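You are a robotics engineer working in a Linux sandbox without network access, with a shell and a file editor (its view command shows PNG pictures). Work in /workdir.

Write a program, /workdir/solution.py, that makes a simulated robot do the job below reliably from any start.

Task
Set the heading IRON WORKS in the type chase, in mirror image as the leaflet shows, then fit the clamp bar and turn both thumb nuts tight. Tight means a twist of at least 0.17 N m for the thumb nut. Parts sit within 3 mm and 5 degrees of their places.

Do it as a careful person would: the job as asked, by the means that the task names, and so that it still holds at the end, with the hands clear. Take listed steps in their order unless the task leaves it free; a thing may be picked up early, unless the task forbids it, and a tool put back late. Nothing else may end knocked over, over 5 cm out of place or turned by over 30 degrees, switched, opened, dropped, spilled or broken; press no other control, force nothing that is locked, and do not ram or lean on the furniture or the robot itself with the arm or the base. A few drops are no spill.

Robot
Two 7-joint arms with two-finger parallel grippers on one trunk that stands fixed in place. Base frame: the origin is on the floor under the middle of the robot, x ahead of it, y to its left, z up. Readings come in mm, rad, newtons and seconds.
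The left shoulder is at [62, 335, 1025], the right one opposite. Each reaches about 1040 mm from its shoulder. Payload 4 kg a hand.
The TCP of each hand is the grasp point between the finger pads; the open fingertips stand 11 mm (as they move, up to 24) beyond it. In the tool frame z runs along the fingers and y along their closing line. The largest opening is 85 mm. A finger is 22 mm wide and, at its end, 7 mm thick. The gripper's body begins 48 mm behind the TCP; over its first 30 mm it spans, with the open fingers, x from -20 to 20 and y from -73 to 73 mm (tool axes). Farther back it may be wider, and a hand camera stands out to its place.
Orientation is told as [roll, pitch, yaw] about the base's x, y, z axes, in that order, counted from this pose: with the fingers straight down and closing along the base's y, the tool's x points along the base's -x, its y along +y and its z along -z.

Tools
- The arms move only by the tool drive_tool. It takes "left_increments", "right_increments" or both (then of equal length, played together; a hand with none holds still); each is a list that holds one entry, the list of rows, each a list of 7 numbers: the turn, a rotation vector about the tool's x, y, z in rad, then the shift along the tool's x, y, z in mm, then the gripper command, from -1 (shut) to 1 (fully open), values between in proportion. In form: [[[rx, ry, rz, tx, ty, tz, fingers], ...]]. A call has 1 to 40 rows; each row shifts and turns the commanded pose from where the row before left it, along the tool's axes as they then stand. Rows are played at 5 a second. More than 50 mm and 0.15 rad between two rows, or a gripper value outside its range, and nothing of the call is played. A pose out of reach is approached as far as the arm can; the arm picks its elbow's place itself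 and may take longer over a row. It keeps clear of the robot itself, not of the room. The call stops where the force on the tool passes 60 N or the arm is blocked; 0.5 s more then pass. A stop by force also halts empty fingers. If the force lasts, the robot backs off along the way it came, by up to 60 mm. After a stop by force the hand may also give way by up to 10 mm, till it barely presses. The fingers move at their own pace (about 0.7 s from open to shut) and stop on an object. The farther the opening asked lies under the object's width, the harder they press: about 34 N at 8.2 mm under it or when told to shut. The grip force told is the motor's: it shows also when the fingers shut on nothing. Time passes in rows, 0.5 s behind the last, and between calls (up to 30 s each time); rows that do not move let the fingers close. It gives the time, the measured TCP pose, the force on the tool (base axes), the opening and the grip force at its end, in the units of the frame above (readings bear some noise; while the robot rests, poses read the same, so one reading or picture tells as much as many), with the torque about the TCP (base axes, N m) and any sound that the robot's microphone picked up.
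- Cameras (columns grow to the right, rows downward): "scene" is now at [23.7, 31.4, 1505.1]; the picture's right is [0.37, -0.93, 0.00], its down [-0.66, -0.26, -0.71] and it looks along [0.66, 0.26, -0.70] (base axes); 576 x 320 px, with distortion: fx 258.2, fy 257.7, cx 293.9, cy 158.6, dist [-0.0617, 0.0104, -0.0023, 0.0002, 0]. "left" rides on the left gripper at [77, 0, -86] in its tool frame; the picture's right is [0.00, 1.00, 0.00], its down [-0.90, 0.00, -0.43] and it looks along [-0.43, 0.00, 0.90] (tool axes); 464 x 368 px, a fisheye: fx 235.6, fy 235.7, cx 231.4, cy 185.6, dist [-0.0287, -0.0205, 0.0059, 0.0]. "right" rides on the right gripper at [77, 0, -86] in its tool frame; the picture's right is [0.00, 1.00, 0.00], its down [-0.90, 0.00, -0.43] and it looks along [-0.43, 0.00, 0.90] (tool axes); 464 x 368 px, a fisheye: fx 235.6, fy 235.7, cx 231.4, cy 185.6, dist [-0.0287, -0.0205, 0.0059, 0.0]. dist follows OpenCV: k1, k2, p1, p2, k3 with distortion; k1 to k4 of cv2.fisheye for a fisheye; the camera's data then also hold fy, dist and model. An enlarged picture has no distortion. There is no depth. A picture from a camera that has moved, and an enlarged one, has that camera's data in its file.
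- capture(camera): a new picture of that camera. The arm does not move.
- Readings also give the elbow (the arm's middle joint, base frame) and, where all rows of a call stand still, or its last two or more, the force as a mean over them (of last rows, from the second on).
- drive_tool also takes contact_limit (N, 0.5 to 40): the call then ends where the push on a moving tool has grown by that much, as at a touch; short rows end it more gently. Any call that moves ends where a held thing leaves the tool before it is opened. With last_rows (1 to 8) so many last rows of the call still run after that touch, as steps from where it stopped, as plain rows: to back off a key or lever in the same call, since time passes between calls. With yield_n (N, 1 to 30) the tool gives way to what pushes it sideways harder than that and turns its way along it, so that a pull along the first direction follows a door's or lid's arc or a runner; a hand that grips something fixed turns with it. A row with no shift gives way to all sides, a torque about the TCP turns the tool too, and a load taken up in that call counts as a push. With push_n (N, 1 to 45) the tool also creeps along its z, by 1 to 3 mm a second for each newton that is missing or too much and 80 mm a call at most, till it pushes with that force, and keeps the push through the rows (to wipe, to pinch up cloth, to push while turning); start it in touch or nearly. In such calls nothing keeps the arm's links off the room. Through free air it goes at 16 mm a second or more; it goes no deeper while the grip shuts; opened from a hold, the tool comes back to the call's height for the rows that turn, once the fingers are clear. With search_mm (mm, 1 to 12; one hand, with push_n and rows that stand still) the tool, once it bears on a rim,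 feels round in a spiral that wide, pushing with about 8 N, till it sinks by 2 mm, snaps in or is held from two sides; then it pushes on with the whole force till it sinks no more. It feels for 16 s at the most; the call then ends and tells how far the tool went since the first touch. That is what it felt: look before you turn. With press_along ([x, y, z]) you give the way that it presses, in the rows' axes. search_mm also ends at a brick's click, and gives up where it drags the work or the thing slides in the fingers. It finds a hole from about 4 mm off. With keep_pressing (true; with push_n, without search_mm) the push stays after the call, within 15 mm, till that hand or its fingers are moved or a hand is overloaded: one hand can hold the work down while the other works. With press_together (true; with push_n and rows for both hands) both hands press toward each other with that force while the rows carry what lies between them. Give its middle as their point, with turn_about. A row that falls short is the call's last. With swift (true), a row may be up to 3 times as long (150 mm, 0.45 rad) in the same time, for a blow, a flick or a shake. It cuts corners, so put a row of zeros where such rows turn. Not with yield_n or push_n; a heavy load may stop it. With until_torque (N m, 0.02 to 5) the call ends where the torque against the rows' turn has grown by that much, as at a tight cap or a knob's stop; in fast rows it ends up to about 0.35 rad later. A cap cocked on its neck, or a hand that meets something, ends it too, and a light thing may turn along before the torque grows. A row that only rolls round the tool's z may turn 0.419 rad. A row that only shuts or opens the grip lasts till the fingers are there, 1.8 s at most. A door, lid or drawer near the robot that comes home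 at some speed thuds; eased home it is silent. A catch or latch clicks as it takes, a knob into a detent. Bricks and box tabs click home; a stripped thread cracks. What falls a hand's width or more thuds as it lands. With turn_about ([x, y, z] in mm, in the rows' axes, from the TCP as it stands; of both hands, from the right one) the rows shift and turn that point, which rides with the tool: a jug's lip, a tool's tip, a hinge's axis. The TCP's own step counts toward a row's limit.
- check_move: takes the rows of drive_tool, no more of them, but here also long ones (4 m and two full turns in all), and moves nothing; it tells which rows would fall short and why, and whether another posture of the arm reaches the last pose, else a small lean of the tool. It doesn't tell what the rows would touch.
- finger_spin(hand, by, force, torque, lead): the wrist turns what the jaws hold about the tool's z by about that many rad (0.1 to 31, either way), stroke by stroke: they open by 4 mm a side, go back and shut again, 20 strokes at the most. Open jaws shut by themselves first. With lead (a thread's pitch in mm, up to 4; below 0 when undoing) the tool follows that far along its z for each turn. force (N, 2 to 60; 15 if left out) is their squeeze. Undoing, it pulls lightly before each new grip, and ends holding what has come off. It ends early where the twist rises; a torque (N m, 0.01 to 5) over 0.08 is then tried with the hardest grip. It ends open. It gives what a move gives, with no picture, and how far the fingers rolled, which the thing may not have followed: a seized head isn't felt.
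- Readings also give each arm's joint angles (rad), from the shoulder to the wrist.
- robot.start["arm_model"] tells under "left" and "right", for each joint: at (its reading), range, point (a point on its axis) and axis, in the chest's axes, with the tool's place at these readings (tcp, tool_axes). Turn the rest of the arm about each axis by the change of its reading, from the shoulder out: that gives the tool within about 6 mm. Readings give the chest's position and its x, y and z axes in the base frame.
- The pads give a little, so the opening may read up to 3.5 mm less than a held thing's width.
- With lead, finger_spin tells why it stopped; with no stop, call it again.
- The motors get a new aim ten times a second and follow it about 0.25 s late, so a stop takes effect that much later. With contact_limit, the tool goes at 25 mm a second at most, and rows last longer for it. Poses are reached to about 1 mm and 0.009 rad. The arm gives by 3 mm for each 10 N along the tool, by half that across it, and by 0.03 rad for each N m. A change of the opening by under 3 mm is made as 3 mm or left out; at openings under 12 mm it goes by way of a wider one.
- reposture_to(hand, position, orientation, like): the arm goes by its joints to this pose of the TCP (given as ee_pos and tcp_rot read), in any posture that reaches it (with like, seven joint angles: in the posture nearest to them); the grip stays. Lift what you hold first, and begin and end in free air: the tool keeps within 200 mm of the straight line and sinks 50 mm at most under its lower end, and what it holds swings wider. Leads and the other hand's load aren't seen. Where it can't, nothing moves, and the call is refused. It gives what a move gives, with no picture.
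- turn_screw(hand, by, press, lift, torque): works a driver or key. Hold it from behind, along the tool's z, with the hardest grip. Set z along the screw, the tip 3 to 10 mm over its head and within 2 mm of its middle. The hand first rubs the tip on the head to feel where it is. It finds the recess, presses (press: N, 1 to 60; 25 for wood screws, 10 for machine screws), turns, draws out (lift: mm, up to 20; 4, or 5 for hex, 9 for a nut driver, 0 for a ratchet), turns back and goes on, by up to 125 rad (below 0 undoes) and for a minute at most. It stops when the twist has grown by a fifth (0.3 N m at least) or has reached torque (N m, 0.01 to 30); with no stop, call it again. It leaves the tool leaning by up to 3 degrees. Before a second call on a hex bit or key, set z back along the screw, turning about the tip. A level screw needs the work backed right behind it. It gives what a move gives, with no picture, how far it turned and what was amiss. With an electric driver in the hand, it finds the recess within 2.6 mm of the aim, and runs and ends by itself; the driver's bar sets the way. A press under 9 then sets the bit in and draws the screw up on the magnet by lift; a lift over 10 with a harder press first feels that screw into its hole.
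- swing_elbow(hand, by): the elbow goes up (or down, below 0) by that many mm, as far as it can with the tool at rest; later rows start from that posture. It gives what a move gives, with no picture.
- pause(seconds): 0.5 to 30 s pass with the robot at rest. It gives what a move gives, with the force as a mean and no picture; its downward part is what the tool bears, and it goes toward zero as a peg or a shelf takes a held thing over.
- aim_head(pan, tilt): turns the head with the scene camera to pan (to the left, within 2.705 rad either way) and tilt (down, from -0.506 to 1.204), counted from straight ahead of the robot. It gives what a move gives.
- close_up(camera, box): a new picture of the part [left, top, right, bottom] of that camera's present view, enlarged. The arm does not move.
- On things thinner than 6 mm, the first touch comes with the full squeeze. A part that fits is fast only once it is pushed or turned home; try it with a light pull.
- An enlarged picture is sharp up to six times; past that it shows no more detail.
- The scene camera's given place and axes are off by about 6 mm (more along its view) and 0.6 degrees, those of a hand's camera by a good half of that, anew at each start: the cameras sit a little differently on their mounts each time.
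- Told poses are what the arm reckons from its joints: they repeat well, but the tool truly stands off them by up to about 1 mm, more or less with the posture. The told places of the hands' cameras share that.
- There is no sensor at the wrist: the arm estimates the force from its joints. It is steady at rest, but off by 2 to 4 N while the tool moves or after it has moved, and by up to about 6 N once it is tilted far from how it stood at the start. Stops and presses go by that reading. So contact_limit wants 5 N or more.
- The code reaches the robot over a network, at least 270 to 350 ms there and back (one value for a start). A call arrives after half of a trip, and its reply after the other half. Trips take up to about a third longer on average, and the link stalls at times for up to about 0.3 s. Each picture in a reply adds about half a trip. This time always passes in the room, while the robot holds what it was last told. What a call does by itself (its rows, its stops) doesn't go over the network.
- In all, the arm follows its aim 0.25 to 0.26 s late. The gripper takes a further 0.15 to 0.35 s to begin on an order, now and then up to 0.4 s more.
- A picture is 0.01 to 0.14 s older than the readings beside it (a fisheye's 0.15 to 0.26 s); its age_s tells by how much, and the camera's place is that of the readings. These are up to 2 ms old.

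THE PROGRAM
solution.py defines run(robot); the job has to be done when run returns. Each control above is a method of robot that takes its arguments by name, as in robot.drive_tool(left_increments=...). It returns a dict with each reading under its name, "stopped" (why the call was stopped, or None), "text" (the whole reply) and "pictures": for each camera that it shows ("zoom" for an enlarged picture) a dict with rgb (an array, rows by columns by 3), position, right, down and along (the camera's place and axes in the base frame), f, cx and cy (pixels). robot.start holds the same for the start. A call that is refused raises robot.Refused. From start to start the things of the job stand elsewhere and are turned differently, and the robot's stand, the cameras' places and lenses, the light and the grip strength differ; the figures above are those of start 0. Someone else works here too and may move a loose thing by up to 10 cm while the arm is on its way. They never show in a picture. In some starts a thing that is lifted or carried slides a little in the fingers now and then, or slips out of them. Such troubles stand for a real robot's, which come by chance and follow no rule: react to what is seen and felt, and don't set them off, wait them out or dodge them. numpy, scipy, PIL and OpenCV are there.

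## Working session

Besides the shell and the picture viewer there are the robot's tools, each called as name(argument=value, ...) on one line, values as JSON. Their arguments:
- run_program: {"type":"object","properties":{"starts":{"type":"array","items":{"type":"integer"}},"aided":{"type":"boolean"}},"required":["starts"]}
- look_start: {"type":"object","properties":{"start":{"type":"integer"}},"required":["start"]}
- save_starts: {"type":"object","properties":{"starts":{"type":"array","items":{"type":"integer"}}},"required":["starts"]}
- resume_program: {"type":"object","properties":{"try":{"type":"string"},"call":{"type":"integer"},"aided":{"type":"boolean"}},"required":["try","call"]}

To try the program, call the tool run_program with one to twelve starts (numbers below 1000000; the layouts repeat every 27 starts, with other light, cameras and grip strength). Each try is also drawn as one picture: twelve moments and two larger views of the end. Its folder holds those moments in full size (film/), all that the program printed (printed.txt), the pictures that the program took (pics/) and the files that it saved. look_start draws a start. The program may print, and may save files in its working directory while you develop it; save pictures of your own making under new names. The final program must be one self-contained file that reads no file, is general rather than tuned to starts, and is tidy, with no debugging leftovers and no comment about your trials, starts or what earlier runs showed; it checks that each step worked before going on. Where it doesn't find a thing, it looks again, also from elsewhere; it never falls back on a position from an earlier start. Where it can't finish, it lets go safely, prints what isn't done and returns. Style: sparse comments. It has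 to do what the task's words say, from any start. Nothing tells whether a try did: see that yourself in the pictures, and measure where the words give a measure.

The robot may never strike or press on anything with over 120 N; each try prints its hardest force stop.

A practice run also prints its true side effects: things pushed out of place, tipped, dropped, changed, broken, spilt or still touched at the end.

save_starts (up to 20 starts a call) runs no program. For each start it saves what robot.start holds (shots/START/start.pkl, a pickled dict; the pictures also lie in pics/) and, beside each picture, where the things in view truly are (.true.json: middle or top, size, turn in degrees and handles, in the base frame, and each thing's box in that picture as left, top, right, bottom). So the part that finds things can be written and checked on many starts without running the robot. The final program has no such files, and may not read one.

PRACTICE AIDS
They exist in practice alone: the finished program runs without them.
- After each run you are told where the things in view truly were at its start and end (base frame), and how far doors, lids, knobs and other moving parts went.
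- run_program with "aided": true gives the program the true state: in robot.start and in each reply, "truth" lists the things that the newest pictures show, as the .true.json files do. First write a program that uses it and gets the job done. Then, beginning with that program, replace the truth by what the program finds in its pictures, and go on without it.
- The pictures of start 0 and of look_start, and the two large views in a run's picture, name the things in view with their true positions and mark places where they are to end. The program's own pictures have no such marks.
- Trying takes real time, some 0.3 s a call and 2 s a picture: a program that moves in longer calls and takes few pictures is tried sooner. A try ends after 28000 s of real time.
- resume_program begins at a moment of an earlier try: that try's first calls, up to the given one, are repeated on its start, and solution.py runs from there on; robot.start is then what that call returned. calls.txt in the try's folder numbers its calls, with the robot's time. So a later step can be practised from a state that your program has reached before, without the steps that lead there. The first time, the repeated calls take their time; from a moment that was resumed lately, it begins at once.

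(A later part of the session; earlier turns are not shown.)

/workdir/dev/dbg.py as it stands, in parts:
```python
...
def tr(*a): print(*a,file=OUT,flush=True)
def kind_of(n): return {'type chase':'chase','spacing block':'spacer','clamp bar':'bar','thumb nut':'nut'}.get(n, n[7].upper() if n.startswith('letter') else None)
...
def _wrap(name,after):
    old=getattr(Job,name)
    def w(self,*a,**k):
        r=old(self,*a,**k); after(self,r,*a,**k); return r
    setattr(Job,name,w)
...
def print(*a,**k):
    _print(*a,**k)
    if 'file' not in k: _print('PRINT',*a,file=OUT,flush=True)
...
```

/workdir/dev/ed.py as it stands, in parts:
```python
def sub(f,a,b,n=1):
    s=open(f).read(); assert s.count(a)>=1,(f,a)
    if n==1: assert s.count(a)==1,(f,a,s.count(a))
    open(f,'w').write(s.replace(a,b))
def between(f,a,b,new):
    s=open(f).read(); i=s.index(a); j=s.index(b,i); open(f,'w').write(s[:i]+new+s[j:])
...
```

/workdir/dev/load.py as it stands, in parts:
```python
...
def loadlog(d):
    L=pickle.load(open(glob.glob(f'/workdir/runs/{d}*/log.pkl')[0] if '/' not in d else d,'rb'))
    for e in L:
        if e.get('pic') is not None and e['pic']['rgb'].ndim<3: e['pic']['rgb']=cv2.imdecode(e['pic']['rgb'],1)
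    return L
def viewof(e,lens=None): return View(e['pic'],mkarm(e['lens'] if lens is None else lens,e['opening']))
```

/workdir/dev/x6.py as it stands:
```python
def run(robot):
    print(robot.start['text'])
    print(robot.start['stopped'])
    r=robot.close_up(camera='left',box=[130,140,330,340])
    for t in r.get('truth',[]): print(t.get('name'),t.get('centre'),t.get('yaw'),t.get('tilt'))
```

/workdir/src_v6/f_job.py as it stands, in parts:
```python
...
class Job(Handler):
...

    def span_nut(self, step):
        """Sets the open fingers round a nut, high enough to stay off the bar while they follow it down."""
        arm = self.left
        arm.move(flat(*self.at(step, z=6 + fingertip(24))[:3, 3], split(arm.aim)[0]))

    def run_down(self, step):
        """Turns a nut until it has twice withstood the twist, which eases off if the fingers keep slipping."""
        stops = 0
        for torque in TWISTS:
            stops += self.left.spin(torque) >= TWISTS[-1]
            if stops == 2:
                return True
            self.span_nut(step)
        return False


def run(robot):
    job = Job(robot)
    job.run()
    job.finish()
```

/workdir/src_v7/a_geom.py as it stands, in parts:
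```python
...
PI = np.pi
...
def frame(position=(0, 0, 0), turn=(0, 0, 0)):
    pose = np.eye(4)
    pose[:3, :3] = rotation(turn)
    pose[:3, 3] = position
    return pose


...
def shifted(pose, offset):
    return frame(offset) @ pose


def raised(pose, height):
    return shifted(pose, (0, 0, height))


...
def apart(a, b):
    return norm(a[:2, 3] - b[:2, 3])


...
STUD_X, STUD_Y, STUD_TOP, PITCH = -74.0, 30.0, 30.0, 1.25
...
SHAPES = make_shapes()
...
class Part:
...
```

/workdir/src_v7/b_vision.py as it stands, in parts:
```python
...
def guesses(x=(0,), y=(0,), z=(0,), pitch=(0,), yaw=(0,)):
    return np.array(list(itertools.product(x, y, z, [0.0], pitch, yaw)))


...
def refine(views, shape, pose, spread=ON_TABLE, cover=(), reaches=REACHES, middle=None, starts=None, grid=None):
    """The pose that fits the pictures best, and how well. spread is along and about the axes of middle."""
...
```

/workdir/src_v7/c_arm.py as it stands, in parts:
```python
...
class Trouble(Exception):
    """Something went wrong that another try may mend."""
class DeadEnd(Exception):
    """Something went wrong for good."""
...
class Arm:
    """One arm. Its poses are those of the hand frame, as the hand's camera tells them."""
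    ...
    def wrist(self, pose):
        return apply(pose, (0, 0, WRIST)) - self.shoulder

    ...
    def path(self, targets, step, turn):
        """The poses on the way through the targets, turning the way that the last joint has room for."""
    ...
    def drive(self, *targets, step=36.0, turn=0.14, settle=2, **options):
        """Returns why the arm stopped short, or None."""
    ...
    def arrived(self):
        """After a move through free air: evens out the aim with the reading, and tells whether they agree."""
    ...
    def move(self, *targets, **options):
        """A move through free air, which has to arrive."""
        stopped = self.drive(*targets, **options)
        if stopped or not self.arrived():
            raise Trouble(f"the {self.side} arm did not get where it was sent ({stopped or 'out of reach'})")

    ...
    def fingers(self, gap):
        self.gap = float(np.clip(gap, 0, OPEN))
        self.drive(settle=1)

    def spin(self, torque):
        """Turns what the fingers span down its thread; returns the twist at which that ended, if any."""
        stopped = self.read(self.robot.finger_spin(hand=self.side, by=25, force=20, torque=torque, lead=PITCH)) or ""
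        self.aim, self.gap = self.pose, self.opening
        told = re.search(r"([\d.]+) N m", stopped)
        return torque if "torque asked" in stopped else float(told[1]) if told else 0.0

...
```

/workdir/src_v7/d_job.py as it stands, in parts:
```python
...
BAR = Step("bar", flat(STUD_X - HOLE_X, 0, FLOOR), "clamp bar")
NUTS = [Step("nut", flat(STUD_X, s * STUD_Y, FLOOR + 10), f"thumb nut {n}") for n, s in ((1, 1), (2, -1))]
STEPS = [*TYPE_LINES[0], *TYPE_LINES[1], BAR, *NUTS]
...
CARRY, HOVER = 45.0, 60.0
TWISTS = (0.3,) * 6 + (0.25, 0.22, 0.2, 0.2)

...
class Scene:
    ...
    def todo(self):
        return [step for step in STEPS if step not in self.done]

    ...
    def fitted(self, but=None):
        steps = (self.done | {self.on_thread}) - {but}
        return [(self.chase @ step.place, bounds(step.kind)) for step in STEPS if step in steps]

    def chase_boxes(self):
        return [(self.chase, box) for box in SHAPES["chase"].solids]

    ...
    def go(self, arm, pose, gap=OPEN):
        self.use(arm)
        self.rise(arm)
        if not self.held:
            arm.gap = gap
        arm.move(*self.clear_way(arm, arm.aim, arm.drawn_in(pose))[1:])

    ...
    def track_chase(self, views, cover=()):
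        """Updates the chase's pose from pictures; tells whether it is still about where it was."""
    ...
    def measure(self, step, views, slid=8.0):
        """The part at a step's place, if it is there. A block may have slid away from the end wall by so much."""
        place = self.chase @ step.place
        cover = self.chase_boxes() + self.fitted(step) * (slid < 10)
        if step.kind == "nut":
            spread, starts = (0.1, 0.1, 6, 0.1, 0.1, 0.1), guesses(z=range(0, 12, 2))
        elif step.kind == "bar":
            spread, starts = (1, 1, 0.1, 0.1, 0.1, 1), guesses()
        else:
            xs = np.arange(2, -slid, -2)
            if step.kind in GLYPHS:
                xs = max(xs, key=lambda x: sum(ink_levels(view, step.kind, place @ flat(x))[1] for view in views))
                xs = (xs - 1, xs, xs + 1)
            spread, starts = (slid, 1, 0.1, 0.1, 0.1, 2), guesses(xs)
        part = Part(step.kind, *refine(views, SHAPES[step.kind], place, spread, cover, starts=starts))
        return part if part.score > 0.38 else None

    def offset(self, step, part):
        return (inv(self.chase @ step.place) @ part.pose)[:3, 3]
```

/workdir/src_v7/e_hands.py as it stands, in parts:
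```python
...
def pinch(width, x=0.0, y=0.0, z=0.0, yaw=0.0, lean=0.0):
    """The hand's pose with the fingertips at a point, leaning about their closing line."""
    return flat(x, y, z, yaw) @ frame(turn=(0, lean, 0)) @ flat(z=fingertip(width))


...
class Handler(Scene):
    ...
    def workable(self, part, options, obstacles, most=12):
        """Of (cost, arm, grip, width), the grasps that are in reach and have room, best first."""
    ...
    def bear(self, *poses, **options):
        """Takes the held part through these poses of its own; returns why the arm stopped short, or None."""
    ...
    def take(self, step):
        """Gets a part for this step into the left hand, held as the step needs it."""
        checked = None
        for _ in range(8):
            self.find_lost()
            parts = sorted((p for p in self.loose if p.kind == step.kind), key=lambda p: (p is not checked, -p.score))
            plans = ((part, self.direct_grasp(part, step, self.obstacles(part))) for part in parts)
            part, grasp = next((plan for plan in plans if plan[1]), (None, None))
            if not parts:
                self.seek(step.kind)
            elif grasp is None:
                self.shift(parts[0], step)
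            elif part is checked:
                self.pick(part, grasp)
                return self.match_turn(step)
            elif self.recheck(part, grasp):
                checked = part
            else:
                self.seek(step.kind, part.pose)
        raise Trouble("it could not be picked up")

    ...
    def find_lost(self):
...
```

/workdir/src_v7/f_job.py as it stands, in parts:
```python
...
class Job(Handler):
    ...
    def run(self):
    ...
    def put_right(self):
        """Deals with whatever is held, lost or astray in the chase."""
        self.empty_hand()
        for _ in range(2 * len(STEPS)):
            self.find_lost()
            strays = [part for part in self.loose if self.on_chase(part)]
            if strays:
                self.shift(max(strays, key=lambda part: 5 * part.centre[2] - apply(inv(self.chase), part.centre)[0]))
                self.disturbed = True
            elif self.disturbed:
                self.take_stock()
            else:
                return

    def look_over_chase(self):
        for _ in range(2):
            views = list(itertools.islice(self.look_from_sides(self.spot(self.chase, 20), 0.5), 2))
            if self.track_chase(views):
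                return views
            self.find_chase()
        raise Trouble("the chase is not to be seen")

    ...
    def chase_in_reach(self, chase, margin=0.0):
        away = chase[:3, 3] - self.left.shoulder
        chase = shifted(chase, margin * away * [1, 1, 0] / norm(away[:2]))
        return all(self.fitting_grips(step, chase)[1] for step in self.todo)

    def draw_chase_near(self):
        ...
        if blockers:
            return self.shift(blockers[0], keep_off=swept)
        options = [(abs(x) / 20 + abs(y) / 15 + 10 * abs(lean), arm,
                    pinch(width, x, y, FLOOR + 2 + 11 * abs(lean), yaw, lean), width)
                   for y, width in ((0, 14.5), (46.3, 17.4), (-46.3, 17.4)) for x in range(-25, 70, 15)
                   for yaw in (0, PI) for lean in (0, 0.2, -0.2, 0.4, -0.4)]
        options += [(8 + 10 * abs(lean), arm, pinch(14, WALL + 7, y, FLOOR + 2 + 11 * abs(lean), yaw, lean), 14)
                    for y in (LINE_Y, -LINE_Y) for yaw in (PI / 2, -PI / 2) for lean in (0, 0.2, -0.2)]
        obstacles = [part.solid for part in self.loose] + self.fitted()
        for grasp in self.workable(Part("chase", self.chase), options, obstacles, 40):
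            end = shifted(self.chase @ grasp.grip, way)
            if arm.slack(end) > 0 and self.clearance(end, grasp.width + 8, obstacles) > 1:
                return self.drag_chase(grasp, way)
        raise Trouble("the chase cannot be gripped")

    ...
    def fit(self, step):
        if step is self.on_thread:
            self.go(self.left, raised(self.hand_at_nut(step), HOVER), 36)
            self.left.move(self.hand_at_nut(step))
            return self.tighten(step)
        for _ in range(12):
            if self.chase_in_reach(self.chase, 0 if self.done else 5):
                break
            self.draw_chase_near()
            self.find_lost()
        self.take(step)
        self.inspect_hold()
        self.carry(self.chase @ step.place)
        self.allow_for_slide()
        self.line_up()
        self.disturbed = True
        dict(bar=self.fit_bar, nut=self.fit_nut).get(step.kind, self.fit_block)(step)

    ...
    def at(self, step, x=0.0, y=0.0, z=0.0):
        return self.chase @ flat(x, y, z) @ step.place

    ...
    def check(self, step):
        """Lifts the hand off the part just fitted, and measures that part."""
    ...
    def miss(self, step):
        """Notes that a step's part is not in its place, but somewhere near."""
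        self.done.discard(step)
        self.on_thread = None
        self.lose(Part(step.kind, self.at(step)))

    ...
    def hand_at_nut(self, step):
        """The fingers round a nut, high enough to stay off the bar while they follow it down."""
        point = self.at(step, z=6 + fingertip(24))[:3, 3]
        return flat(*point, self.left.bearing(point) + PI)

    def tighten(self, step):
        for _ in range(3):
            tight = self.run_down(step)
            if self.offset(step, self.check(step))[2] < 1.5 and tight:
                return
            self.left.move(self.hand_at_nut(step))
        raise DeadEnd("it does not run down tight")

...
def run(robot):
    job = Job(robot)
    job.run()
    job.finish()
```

```bash
cd /workdir && cat > dev/nutscore.py <<'EOF'
import sys; sys.path.insert(0,'dev')
from load import *
from multiprocessing import Pool
def one(f):
    out=[]
    try: L=loadlog(f)
    except Exception as e: return out
    for i,e in enumerate(L):
        if e.get('pic') is None or e['chase'] is None or e['side']!='left': continue
        if not (e['tag'].startswith('check') and ('fit_bar' in e['tag'] or 'tighten' in e['tag']) or 'inspect<' in e['tag']): continue
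        j=Job.__new__(Job); j.chase=e['chase']; j.level=e['level']; j.done={STEPS[k] for k in e['done']}|{BAR}; j.on_thread=None; j.loose=[]
        v=viewof(e)
        if not j.track_chase([v]): continue
        r=[]
        for s in NUTS:
            place=j.chase@s.place; cover=j.chase_boxes()+j.fitted(s)
            pose,q=refine([v],SHAPES['nut'],place,(0.1,0.1,6,0.1,0.1,0.1),cover,starts=guesses(z=range(0,12,2)))
            r.append((round(float(q),2),round(float((inv(place)@pose)[2,3]),1)))
        out.append((f[5:17],e['tag'][:28],[k for k in e['done'] if k>=11],r))
    return out
if __name__=='__main__':
    fs=sorted(glob.glob('runs/02[45]*/log.pkl')+glob.glob('runs/03[02]*/log.pkl')+glob.glob('runs/04[23]*/log.pkl'))
    for o in Pool(4).imap(one,fs):
        for r in o: print(*r)
EOF
timeout 500 python dev/nutscore.py
```

```text
024_start111 check<fit_bar [] [(0.18, 2.3), (0.24, -0.3)]
024_start111 look_from_sides<look_over_ch [13, 11, 12] [(0.83, -0.7), (0.8, -0.7)]
024_start111 look_from_sides<look_over_ch [13, 11, 12] [(0.8, -0.9), (0.8, -0.0)]
024_start115 check<fit_bar [] [(0.23, -1.0), (0.17, 1.5)]
024_start115 look_from_sides<look_over_ch [13, 11, 12] [(0.67, -0.6), (0.7, -0.6)]
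024_start115 look_from_sides<look_over_ch [13, 11, 12] [(0.82, -0.7), (0.83, -0.4)]
024_start116 check<fit_bar [] [(0.18, 1.9), (0.25, -0.7)]
024_start116 look_from_sides<look_over_ch [13, 11, 12] [(0.79, -0.0), (0.78, -1.0)]
024_start116 look_from_sides<look_over_ch [13, 11, 12] [(0.8, -0.2), (0.71, 2.1)]
024_start117 check<fit_bar [] [(0.19, 3.2), (0.21, 0.1)]
024_start117 look_from_sides<look_over_ch [13, 11, 12] [(0.64, -0.7), (0.74, -0.9)]
024_start117 look_from_sides<look_over_ch [13, 11, 12] [(0.77, -0.8), (0.74, -0.1)]
024_start119 check<fit_bar [] [(0.3, -0.3), (0.16, 0.4)]
024_start119 look_from_sides<look_over_ch [13, 11, 12] [(0.84, -1.2), (0.79, -1.0)]
024_start119 look_from_sides<look_over_ch [13, 11, 12] [(0.82, -0.3), (0.87, -0.3)]
024_start160 check<fit_bar [] [(0.25, -0.7), (0.13, 2.4)]
024_start160 look_from_sides<look_over_ch [13, 11, 12] [(0.61, -0.3), (0.74, 0.0)]
024_start160 look_from_sides<look_over_ch [13, 11, 12] [(0.71, -0.7), (0.76, -0.5)]
025_start121 check<fit_bar [] [(0.24, 7.4), (0.18, 1.7)]
025_start121 look_from_sides<look_over_ch [13, 11, 12] [(0.82, -0.7), (0.75, -0.9)]
025_start121 look_from_sides<look_over_ch [13, 11, 12] [(0.83, -0.2), (0.8, -0.4)]
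025_start122 check<fit_bar [] [(0.24, -0.6), (0.14, 5.2)]
025_start122 look_from_sides<look_over_ch [13, 11, 12] [(0.81, -1.2), (0.76, -1.3)]
025_start122 look_from_sides<look_over_ch [13, 11, 12] [(0.8, -0.3), (0.81, -0.3)]
025_start123 check<fit_bar [] [(0.21, 4.9), (0.28, -1.1)]
025_start123 look_from_sides<look_over_ch [13, 11, 12] [(0.63, 0.7), (0.77, -0.4)]
025_start123 look_from_sides<look_over_ch [13, 11, 12] [(0.72, -0.5), (0.76, -0.2)]
025_start124 check<fit_bar [] [(0.17, 3.5), (0.23, -0.3)]
025_start124 look_from_sides<look_over_ch [13, 11, 12] [(0.82, -0.4), (0.82, -0.8)]
025_start124 look_from_sides<look_over_ch [13, 11, 12] [(0.77, -0.6), (0.77, 0.4)]
025_start126 check<fit_bar [] [(0.2, 0.9), (0.24, -0.3)]
025_start126 look_from_sides<look_over_ch [11, 12] [(0.79, -1.0), (0.33, 0.7)]
025_start126 look_from_sides<look_over_ch [11, 12] [(0.8, -0.0), (0.25, -4.7)]
025_start127 check<fit_bar [] [(0.17, 3.2), (0.26, -0.5)]
025_start127 look_from_sides<look_over_ch [13, 11, 12] [(0.66, 1.2), (0.59, -1.0)]
025_start127 look_from_sides<look_over_ch [13, 11, 12] [(0.72, -1.1), (0.71, -1.1)]
025_start128 look_from_sides<look_over_ch [] [(0.26, 9.1), (0.32, 4.1)]
025_start128 look_from_sides<look_over_ch [] [(0.3, -0.1), (0.32, 1.0)]
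025_start129 check<fit_bar [] [(0.19, -0.2), (0.22, 7.5)]
025_start129 look_from_sides<look_over_ch [13, 11, 12] [(0.74, -0.6), (0.79, -0.7)]
025_start129 look_from_sides<look_over_ch [13, 11, 12] [(0.67, -0.8), (0.77, 0.6)]
025_start130 check<fit_bar [] [(0.18, 3.4), (0.25, 6.7)]
025_start130 look_from_sides<look_over_ch [13, 11, 12] [(0.85, -0.7), (0.8, -0.8)]
025_start130 look_from_sides<look_over_ch [13, 11, 12] [(0.74, -1.2), (0.89, 0.9)]
025_start131 check<fit_bar [] [(0.2, 1.9), (0.29, 6.3)]
025_start131 look_from_sides<look_over_ch [13, 11, 12] [(0.79, -0.6), (0.76, -0.8)]
025_start131 look_from_sides<look_over_ch [13, 11, 12] [(0.76, -0.4), (0.81, 1.4)]
025_start132 check<fit_bar [] [(0.24, 0.1), (0.2, 2.0)]
025_start132 look_from_sides<look_over_ch [13, 11, 12] [(0.82, -1.0), (0.83, -0.9)]
025_start132 look_from_sides<look_over_ch [13, 11, 12] [(0.86, -0.5), (0.82, -0.5)]
025_start134 check<fit_bar [] [(0.13, 1.7), (0.24, -0.3)]
025_start134 look_from_sides<look_over_ch [13, 11, 12] [(0.69, -1.1), (0.71, -1.0)]
025_start134 look_from_sides<look_over_ch [13, 11, 12] [(0.77, -0.3), (0.71, 0.2)]
032_start203 check<fit_bar [] [(0.32, -0.8), (0.14, 2.2)]
032_start203 look_from_sides<look_over_ch [11, 13, 12] [(0.8, -0.9), (0.81, -1.1)]
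032_start203 look_from_sides<look_over_ch [11, 13, 12] [(0.82, -0.7), (0.83, -0.6)]
042_start201 check<fit_bar [] [(0.2, -0.0), (0.19, 1.0)]
042_start201 check<tighten<fit_nut<_f [] [(0.68, -0.5), (0.23, -0.3)]
042_start201 check<tighten<fit_nut<_f [] [(0.52, -0.4), (0.75, -0.4)]
042_start201 look_from_sides<look_over_ch [] [(0.82, -1.0), (0.77, -1.0)]
042_start201 look_from_sides<look_over_ch [] [(0.73, -1.1), (0.71, -1.7)]
042_start206 check<fit_bar [] [(0.17, 1.4), (0.19, 4.5)]
042_start206 check<tighten<fit_nut<_f [] [(0.71, -1.1), (0.28, -0.6)]
042_start206 check<tighten<fit_nut<_f [] [(0.67, -0.2), (0.67, -1.2)]
042_start206 look_from_sides<look_over_ch [] [(0.68, -0.4), (0.76, -0.7)]
042_start206 look_from_sides<look_over_ch [] [(0.69, -1.6), (0.74, -1.5)]
043_start100 check<fit_bar [] [(0.19, 2.1), (0.26, -0.2)]
043_start100 look_from_sides<look_over_ch [] [(0.76, 3.7), (0.3, 0.1)]
043_start100 look_from_sides<look_over_ch [] [(0.79, 3.3), (0.44, -1.9)]
043_start100 check<fit_bar [] [(0.13, 3.0), (0.23, -0.3)]
043_start100 look_from_sides<look_over_ch [] [(0.65, 3.6), (0.3, -0.3)]
043_start100 look_from_sides<look_over_ch [] [(0.79, 3.5), (0.25, -6.5)]
043_start100 check<fit_bar [] [(0.11, 1.0), (0.25, -1.6)]
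043_start100 look_from_sides<look_over_ch [] [(0.61, 4.3), (0.27, 8.1)]
043_start100 look_from_sides<look_over_ch [] [(0.64, 1.6), (0.24, 0.7)]
043_start101 check<fit_bar [] [(0.24, -0.9), (0.21, 1.2)]
043_start101 look_from_sides<look_over_ch [] [(0.83, 3.1), (0.18, -4.2)]
043_start101 look_from_sides<look_over_ch [] [(0.86, 3.2), (0.41, -0.9)]
```

```bash
cd /workdir && python - <<'EOF'
import sys; sys.path.insert(0,'dev')
from ed import *
sub(D,"TWISTS = (0.3,) * 6 + (0.25, 0.22, 0.2, 0.2)","TWISTS = (0.3,) * 6 + (0.25, 0.25, 0.22, 0.22) + (0.2,) * 6")
sub(D,"        return part if part.score > 0.38 else None","        return part if part.score > (0.46 if step.kind == \"nut\" else 0.38) else None")
sub(F,"""        for _ in range(2 * len(STEPS)):
            self.find_lost()
""","""        for _ in range(2 * len(STEPS)):
            self.find_on_stud(self.todo[0])
            self.find_lost()
""")
sub(F,"""    def look_over_chase(self):
""","""    def find_on_stud(self, step):
        \"\"\"A nut that was lost over its stud may well sit on it.\"\"\"
        for part in self.lost[:1]:
            if (part.kind == step.kind == "nut" and apart(part.pose, self.at(step)) < 15
                    and self.measure(step, self.look_over_chase())):
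                self.lost.remove(part)
                self.on_thread = step

    def look_over_chase(self):
""")
sub(F,"""        obstacles = [part.solid for part in self.loose] + self.fitted()
        for grasp in self.workable(Part("chase", self.chase), options, obstacles, 40):
""","""        options += [(25 + 10 * abs(lean), arm, pinch(6, STUD_X, y, STUD_TOP - 8 + 11 * abs(lean), yaw, lean), 6)
                    for y in (STUD_Y, -STUD_Y) for yaw in np.arange(8) * PI / 4 for lean in (0, 0.15, 0.3)]
        obstacles = [part.solid for part in self.loose] + self.fitted()
        for grasp in self.workable(Part("chase", self.chase), options, obstacles, 40):
""")
sub(F,"""        if step is self.on_thread:
            self.go(self.left, raised(self.hand_at_nut(step), HOVER), 36)
            self.left.move(self.hand_at_nut(step))
            return self.tighten(step)
        for _ in range(12):""","""        for _ in range(12):""")
sub(F,"""            self.find_lost()
        self.take(step)
""","""            self.find_lost()
        if step is self.on_thread:
            self.span_nut(step)
            return self.tighten(step)
        self.take(step)
""")
between(F,"    def tighten(self, step):","def run(robot):",'''    def span_nut(self, step):
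        self.go(self.left, raised(self.hand_at_nut(step), 40), 36)
        if self.left.drive(self.hand_at_nut(step), contact_limit=10) or not self.left.arrived():
            raise Trouble("the fingers did not get round it")

    def tighten(self, step):
        """Turns a nut until it is down and has twice withstood the twist, which eases off if the fingers slip."""
        arm, stops = self.left, 0
        for torque in TWISTS:
            withstood = arm.spin(torque) >= TWISTS[-1]
            # The twisting can drag the chase along, so the nut is measured anew each time.
            arm.move(raised(arm.aim, 15), raised(self.hand_at_nut(step), 15), settle=0)
            seated = self.offset(step, self.check(step))[2] < 2
            stops += withstood and seated
            if stops == 2:
                return
            self.span_nut(step)
        raise DeadEnd("it does not run down tight")


''')
EOF
grep -n "def apart" -A3 src/a_geom.py; grep -n "def pinch" -A3 src/e_hands.py; grep -n "def fingertip" -A4 src/a_geom.py; grep -n '"chase"' src/a_geom.py | head; sed -n 85,135p src/a_geom.py
```

```text
73:def apart(a, b):
74-    return norm(a[:2, 3] - b[:2, 3])
75-
76-
11:def pinch(width, x=0.0, y=0.0, z=0.0, yaw=0.0, lean=0.0):
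12-    """The hand's pose with the fingertips at a point, leaning about their closing line."""
13-    return flat(x, y, z, yaw) @ frame(turn=(0, lean, 0)) @ flat(z=fingertip(width))
14-
290:def fingertip(opening):
291-    """How far the fingertips stand beyond the TCP."""
292-    return np.sqrt(57.0 ** 2 - (opening / 2 - 5.3) ** 2) - 32.4
293-
294-
227:    return STUD_TOP if kind == "chase" else SHAPES[kind].size[2] + RELIEF * (kind in GLYPHS)
# ---------------------------------------------------------------- the parts

# Chase frame: on the table under its middle, x toward the end wall, y toward the first line.
FLOOR, RAIL_TOP, WALL, RAIL_END = 10.0, 20.0, 86.0, -40.4
RAIL_IN, RAIL_OUT, LINE_Y = 7.4, 37.6, 22.5
STUD_X, STUD_Y, STUD_TOP, PITCH = -74.0, 30.0, 30.0, 1.25
HOLE_X = -8.0
LINES = ((LINE_Y, ("spacer", "I", "R", "O", "N", "spacer")), (-LINE_Y, ("W", "O", "R", "K", "S")))
WIDTHS = dict(I=13, R=22, O=26, N=28, W=36, K=24, S=20, E=18, M=32)
BODY, RELIEF = 20.0, 3.0
EITHER, BOTH, OUTLINE = 0, 1, 2


def arc(x, y, a, b, start, end, grow=0.0, power=2.0):
    t = np.radians(np.linspace(start, end, int(abs(end - start) / 12) + 2))
    c, s = (np.sign(v) * abs(v) ** (2 / power) for v in (np.cos(t), np.sin(t)))
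    normal = np.stack([b * np.cos(t), a * np.sin(t)], 1)
    return list(np.stack([x + a * c, y + b * s], 1) + grow * normal / norm(normal, axis=1)[:, None])


def glyph_outlines():
    """The mirrored letters from above: outer contours anticlockwise, counters clockwise."""
    def half_turned(points):
        return points + [(-x, -y) for x, y in points]

    def mirrored(points):
        return points + [(-x, y) for x, y in points[::-1]]

    spine = arc(0, 5.4, 6.3, 5.4, -90, 160, 2.2) + arc(0, 5.4, 6.3, 5.4, 160, -90, -2.2)[:-1]
    return dict(
        I=[half_turned([(2.2, -13), (2.2, 13)])],
        R=[[(5.1, -13), (9.5, -13), (9.5, 13)] + arc(-1.1, 5, 8, 8, 90, 248)
           + [(-9.5, -13), (-4.4, -13), (0.8, -3), (5.1, -3)],
           [(5.1, 8.6), (5.1, 1.4)] + arc(-1.1, 5, 3.6, 3.6, 270, 90)],
        O=[arc(0, 0, 11.5, 13, 0, 360, power=2.5)[1:], arc(0, 0, 7.1, 8.6, 360, 0, power=2.9)[1:]],
        N=[half_turned([(-12.5, -13), (-7.4, -13), (8.1, 6.6), (8.1, -13), (12.5, -13)])],
        W=[mirrored([(0.01, 4.9), (4.9, -13), (9.6, -13), (16.3, 13), (11.7, 13), (7.2, -4.3), (2.3, 13)])],
        K=[[(6.1, -13), (10.5, -13), (10.5, 13), (6.1, 13), (6.1, 2.1), (-3.9, 13), (-9.8, 13), (-0.2, 1.3),
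            (-10.1, -13), (-4.6, -13), (3, -2.3), (6.1, -5.3)]],
        S=[half_turned(spine)],
        E=[[(-7.5, -13), (7.5, -13), (7.5, 13), (-7.5, 13), (-7.5, 8.6), (3.1, 8.6), (3.1, 2.2), (-5.3, 2.2),
            (-5.3, -2.2), (3.1, -2.2), (3.1, -8.6), (-7.5, -8.6)]],
        M=[mirrored([(2, -13), (10.1, 5.1), (10.1, -13), (14.5, -13), (14.5, 13), (8.8, 13), (0.01, -6.4)])])


class Shape:
    """Edge samples of a rigid part, each with the normals of the two faces that meet there."""

    def __init__(self, size, period=2 * PI):
        self.size = np.array(size, float)
        self.period = period
```

```bash
cd /workdir && grep -n "STUD" src/a_geom.py && cat > dev/nutwalk.py <<'EOF'
STEPS[:] = [BAR, *NUTS]
def _truth(j):
    r=j.robot.capture(camera='scene'); T={}
    for t in (r.get('truth') or []):
        if kind_of(t['name']) in ('nut','chase'): T[tuple(t['centre'])]=(t['name'],t['centre'],t['yaw'],'tilt',t['tilt'])
    tr('TRUTH',list(T.values()))
_fn=Job.fit_nut; _k=[0]
def _f(self,step):
    _k[0]+=1
    if _k[0]==1:
        self.bear(self.at(step, z=14), settle=1); self.left.arrived()
        self.bear(self.at(step, z=8.5), contact_limit=6, step=2.0)
        g=self.left.gap; self.left.fingers(34); self.left.move(raised(self.left.aim,25)); self.left.fingers(g); _truth(self)
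        self.bear(settle=1)
    _fn(self,step)
Job.fit_nut=_f
_sp=Arm.spin; _s=[0]
def _spin(self,torque):
    r=_sp(self,torque); _s[0]+=1; j=self.robot.job; _truth(j)
    if _s[0] in (1,3):
        p=j.at(NUTS[0])[:3,3]; d=(20,-4,0) if _s[0]==1 else (-9,12,0)
        j.chase=shifted(frame(p,(0,0,0.12 if _s[0]==1 else -0.1))@frame(-p)@j.chase,np.array(d,float)); tr('CORRUPT')
    if _s[0]==2:
        j.miss(NUTS[0]); raise Trouble('pretend')
    return r
Arm.spin=_spin
_fit=Job.fit
def _ft(self,step):
    global STRETCH
    if step is NUTS[1] and STRETCH==722:
        STRETCH=min(721,norm(self.left.wrist(raised(self.hand_at_nut(step),35)))-8); tr('STRETCH',STRETCH); _k.append(1)
    _fit(self,step)
Job.fit=_ft
_w=Job.workable
def _wk(self,part,options,*a):
    if part.kind=='chase' and BAR in self.done: options=[o for o in options if o[3]<10]
    return _w(self,part,options,*a)
Job.workable=_wk
def _dr(j,r,g,way):
    global STRETCH
    tr('DRAG',way,g.width); _truth(j)
    if BAR in j.done and j.chase_in_reach(j.chase): STRETCH=721.9
_wrap('drag_chase',_dr)
EOF
python dev/build.py dev/dbg.py dev/nutwalk.py
```

```text
90:STUD_X, STUD_Y, STUD_TOP, PITCH = -74.0, 30.0, 30.0, 1.25
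187:        chase.prism(arc(STUD_X, s * STUD_Y, 3, 3, 0, 360)[::2], None, STUD_TOP, EITHER, 0.3)
189:                         ((STUD_X - 4, s * STUD_Y - 4, 0), (STUD_X + 4, s * STUD_Y + 4, STUD_TOP))]
211:        bar.prism(arc(HOLE_X, s * STUD_Y, 4.7, 4.7, 360, 0), None, 10, weight=1.5)
227:    return STUD_TOP if kind == "chase" else SHAPES[kind].size[2] + RELIEF * (kind in GLYPHS)
2239 lines
```

run_program(starts=[213,1001,1002,217], aided=true)

```text
start 213: the program ran to its end; ended at 1212 s after 240 calls; force stops 0; side effects: none; picture: runs/046_start213/film.png
truly, at the start (base frame, mm): type chase middle [702.0, 200.0, 755.0], turned 91.0 degrees; spacing block middle [579.0, -14.0, 749.0], turned 10.0 degrees; letter i block middle [585.0, 300.0, 752.0], turned 113.0 degrees; letter r block middle [771.0, 345.0, 752.0], turned -127.0 degrees; letter o block middle [637.0, 44.0, 752.0], turned 15.0 degrees; letter n block middle [678.0, 419.0, 752.0], turned -166.0 degrees; spacing block middle [829.0, 387.0, 749.0], turned -2.0 degrees; letter w block middle [556.0, -78.0, 752.0], turned 77.0 degrees; letter o block middle [636.0, 480.0, 752.0], turned 26.0 degrees; letter r block middle [611.0, 248.0, 752.0], turned 81.0 degrees; letter k block middle [816.0, 18.0, 752.0], turned -51.0 degrees; letter s block middle [550.0, 473.0, 752.0], turned -145.0 degrees; clamp bar middle [706.0, -201.0, 745.0], turned -85.0 degrees; thumb nut middle [587.0, 50.0, 746.0], turned -29.0 degrees; thumb nut middle [673.0, -99.0, 746.0], turned 10.0 degrees; letter e block middle [690.0, 560.0, 752.0], turned -90.0 degrees
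truly, at the end (base frame, mm): type chase middle [696.0, 203.0, 755.0], turned 88.0 degrees; spacing block middle [579.0, -14.0, 749.0], turned 10.0 degrees; letter i block middle [585.0, 300.0, 752.0], turned 113.0 degrees; letter r block middle [771.0, 345.0, 752.0], turned -127.0 degrees; letter o block middle [637.0, 44.0, 752.0], turned 15.0 degrees; letter n block middle [678.0, 419.0, 752.0], turned -166.0 degrees; spacing block middle [829.0, 387.0, 749.0], turned -2.0 degrees; letter w block middle [556.0, -78.0, 752.0], turned 77.0 degrees; letter o block middle [636.0, 480.0, 752.0], turned 26.0 degrees; letter r block middle [572.0, 224.0, 752.0], turned 79.0 degrees; letter k block middle [816.0, 18.0, 752.0], turned -51.0 degrees; letter s block middle [550.0, 473.0, 752.0], turned -145.0 degrees; clamp bar middle [694.0, 136.0, 755.0], turned 88.0 degrees; thumb nut middle [663.0, 129.0, 766.0], turned -22.0 degrees; thumb nut middle [723.0, 127.0, 766.0], turned 7.0 degrees; chalk pack middle [670.0, -515.0, 750.0], turned 0.0 degrees
thumb nut 1: it slipped out of the fingers; trying again
thumb nut 1: pretend; trying again
All is set and tight.

start 1001: the program ran to its end; ended at 1166 s after 221 calls; force stops 0; side effects: none; picture: runs/046_start1001/film.png
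truly, at the start (base frame, mm): type chase middle [719.0, 187.0, 755.0], turned -92.0 degrees; spacing block middle [561.0, 183.0, 749.0], turned -156.0 degrees; letter i block middle [579.0, 408.0, 752.0], turned -131.0 degrees; letter r block middle [587.0, 669.0, 752.0], turned -99.0 degrees; letter o block middle [739.0, -100.0, 752.0], turned -106.0 degrees; letter n block middle [587.0, 242.0, 752.0], turned -70.0 degrees; spacing block middle [535.0, 328.0, 749.0], turned 107.0 degrees; letter w block middle [589.0, 15.0, 752.0], turned 148.0 degrees; letter o block middle [772.0, 443.0, 752.0], turned 75.0 degrees; letter r block middle [726.0, 389.0, 752.0], turned 103.0 degrees; letter k block middle [798.0, 47.0, 752.0], turned 79.0 degrees; letter s block middle [689.0, 465.0, 752.0], turned 0.0 degrees; clamp bar middle [562.0, -104.0, 745.0], turned -21.0 degrees; thumb nut middle [700.0, 23.0, 746.0], turned 107.0 degrees; thumb nut middle [681.0, 331.0, 746.0], turned -14.0 degrees; letter e block middle [690.0, 560.0, 752.0], turned -90.0 degrees
truly, at the end (base frame, mm): type chase middle [713.0, 190.0, 755.0], turned -89.0 degrees; spacing block middle [561.0, 183.0, 749.0], turned -156.0 degrees; letter i block middle [579.0, 408.0, 752.0], turned -131.0 degrees; letter r block middle [587.0, 669.0, 752.0], turned -99.0 degrees; letter o block middle [739.0, -100.0, 752.0], turned -106.0 degrees; letter n block middle [587.0, 242.0, 752.0], turned -70.0 degrees; spacing block middle [535.0, 328.0, 749.0], turned 107.0 degrees; letter w block middle [591.0, 15.0, 752.0], turned 146.0 degrees; letter o block middle [772.0, 443.0, 752.0], turned 75.0 degrees; letter r block middle [726.0, 389.0, 752.0], turned 103.0 degrees; letter k block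 middle [798.0, 47.0, 752.0], turned 79.0 degrees; letter s block middle [689.0, 465.0, 752.0], turned 0.0 degrees; clamp bar middle [711.0, 256.0, 755.0], turned -90.0 degrees; thumb nut middle [681.0, 264.0, 766.0], turned 113.0 degrees; thumb nut middle [741.0, 265.0, 766.0], turned -35.0 degrees; chalk pack middle [670.0, -515.0, 750.0], turned 0.0 degrees
clamp bar: it slipped out of the fingers; trying again
thumb nut 1: it slipped out of the fingers; trying again
thumb nut 1: pretend; trying again
All is set and tight.

start 1002: the program ran to its end; ended at 690 s after 162 calls; force stops 0; side effects: none; picture: runs/046_start1002/film.png
truly, at the start (base frame, mm): type chase middle [720.0, 246.0, 755.0], turned -90.0 degrees; spacing block middle [625.0, 349.0, 749.0], turned 125.0 degrees; letter i block middle [715.0, 402.0, 752.0], turned 106.0 degrees; letter r block middle [679.0, 447.0, 752.0], turned 83.0 degrees; letter o block middle [556.0, -5.0, 752.0], turned 124.0 degrees; letter n block middle [677.0, 611.0, 752.0], turned -66.0 degrees; spacing block middle [818.0, 415.0, 749.0], turned -98.0 degrees; letter w block middle [821.0, 231.0, 752.0], turned 66.0 degrees; letter o block middle [552.0, 317.0, 752.0], turned 20.0 degrees; letter r block middle [564.0, 375.0, 752.0], turned 111.0 degrees; letter k block middle [746.0, 101.0, 752.0], turned 61.0 degrees; letter s block middle [754.0, 455.0, 752.0], turned -6.0 degrees; clamp bar middle [662.0, -6.0, 745.0], turned 152.0 degrees; thumb nut middle [637.0, 100.0, 746.0], turned 39.0 degrees; thumb nut middle [671.0, -183.0, 746.0], turned -166.0 degrees
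truly, at the end (base frame, mm): type chase middle [720.0, 246.0, 755.0], turned -90.0 degrees; spacing block middle [625.0, 349.0, 749.0], turned 125.0 degrees; letter i block middle [715.0, 402.0, 752.0], turned 106.0 degrees; letter r block middle [679.0, 447.0, 752.0], turned 83.0 degrees; letter o block middle [556.0, -5.0, 752.0], turned 124.0 degrees; letter n block middle [677.0, 611.0, 752.0], turned -66.0 degrees; spacing block middle [818.0, 415.0, 749.0], turned -98.0 degrees; letter w block middle [821.0, 231.0, 752.0], turned 66.0 degrees; letter o block middle [552.0, 317.0, 752.0], turned 20.0 degrees; letter r block middle [564.0, 375.0, 752.0], turned 111.0 degrees; letter k block middle [746.0, 101.0, 752.0], turned 61.0 degrees; letter s block middle [754.0, 455.0, 752.0], turned -6.0 degrees; clamp bar middle [720.0, 312.0, 755.0], turned -90.0 degrees; thumb nut middle [750.0, 320.0, 766.0], turned 53.0 degrees; thumb nut middle [671.0, -183.0, 746.0], turned -166.0 degrees; letter m block middle [770.0, 560.0, 752.0], turned -90.0 degrees
clamp bar: it slipped out of the fingers; trying again
thumb nut 1: it slipped out of the fingers; trying again
thumb nut 1: pretend; trying again
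thumb nut 2: row 1 steps farther than a row can; nothing moved; trying again
thumb nut 2: row 1 steps farther than a row can; nothing moved; trying again
thumb nut 2: row 1 steps farther than a row can; nothing moved; trying again
thumb nut 2: row 1 steps farther than a row can; nothing moved; trying again
thumb nut 2: row 1 steps farther than a row can; nothing moved; trying again
thumb nut 2: row 1 steps farther than a row can; nothing moved; trying again
thumb nut 2: row 1 steps farther than a row can; nothing moved; trying again
thumb nut 2: row 1 steps farther than a row can; nothing moved; trying again
thumb nut 2: row 1 steps farther than a row can; nothing moved; trying again
thumb nut 2: row 1 steps farther than a row can; nothing moved; trying again
row 1 steps farther than a row can; nothing moved
row 1 steps farther than a row can; nothing moved
Not done: thumb nut 2

start 217: the program ran to its end; ended at 1404 s after 252 calls; force stops 0; side effects: none; picture: runs/046_start217/film.png
truly, at the start (base frame, mm): type chase middle [732.0, 279.0, 755.0], turned -81.0 degrees; spacing block middle [568.0, 13.0, 749.0], turned 99.0 degrees; letter i block middle [713.0, 443.0, 752.0], turned 105.0 degrees; letter r block middle [599.0, 333.0, 752.0], turned 172.0 degrees; letter o block middle [793.0, 105.0, 752.0], turned -148.0 degrees; letter n block middle [544.0, 412.0, 752.0], turned -20.0 degrees; spacing block middle [599.0, 500.0, 749.0], turned 167.0 degrees; letter w block middle [619.0, 195.0, 752.0], turned -106.0 degrees; letter o block middle [714.0, 643.0, 752.0], turned -34.0 degrees; letter r block middle [531.0, 243.0, 752.0], turned -130.0 degrees; letter k block middle [689.0, 0.0, 752.0], turned 76.0 degrees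; letter s block middle [775.0, 507.0, 752.0], turned 36.0 degrees; clamp bar middle [571.0, 104.0, 745.0], turned 71.0 degrees; thumb nut middle [659.0, -105.0, 746.0], turned 101.0 degrees; thumb nut middle [611.0, 262.0, 746.0], turned -52.0 degrees; letter e block middle [690.0, 560.0, 752.0], turned -90.0 degrees
truly, at the end (base frame, mm): type chase middle [725.0, 282.0, 755.0], turned -78.0 degrees; spacing block middle [568.0, 13.0, 749.0], turned 99.0 degrees; letter i block middle [713.0, 443.0, 752.0], turned 105.0 degrees; letter r block middle [599.0, 333.0, 752.0], turned 172.0 degrees; letter o block middle [793.0, 105.0, 752.0], turned -148.0 degrees; letter n block middle [544.0, 412.0, 752.0], turned -20.0 degrees; spacing block middle [599.0, 500.0, 749.0], turned 167.0 degrees; letter w block middle [619.0, 195.0, 752.0], turned -106.0 degrees; letter o block middle [714.0, 643.0, 752.0], turned -34.0 degrees; letter r block middle [531.0, 243.0, 752.0], turned -130.0 degrees; letter k block middle [689.0, 0.0, 752.0], turned 76.0 degrees; letter s block middle [775.0, 507.0, 752.0], turned 36.0 degrees; clamp bar middle [711.0, 347.0, 755.0], turned -78.0 degrees; thumb nut middle [680.0, 348.0, 766.0], turned 116.0 degrees; thumb nut middle [738.0, 361.0, 766.0], turned -55.0 degrees; chalk pack middle [670.0, -515.0, 750.0], turned 0.0 degrees
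thumb nut 1: it slipped out of the fingers; trying again
thumb nut 1: pretend; trying again
All is set and tight.
```

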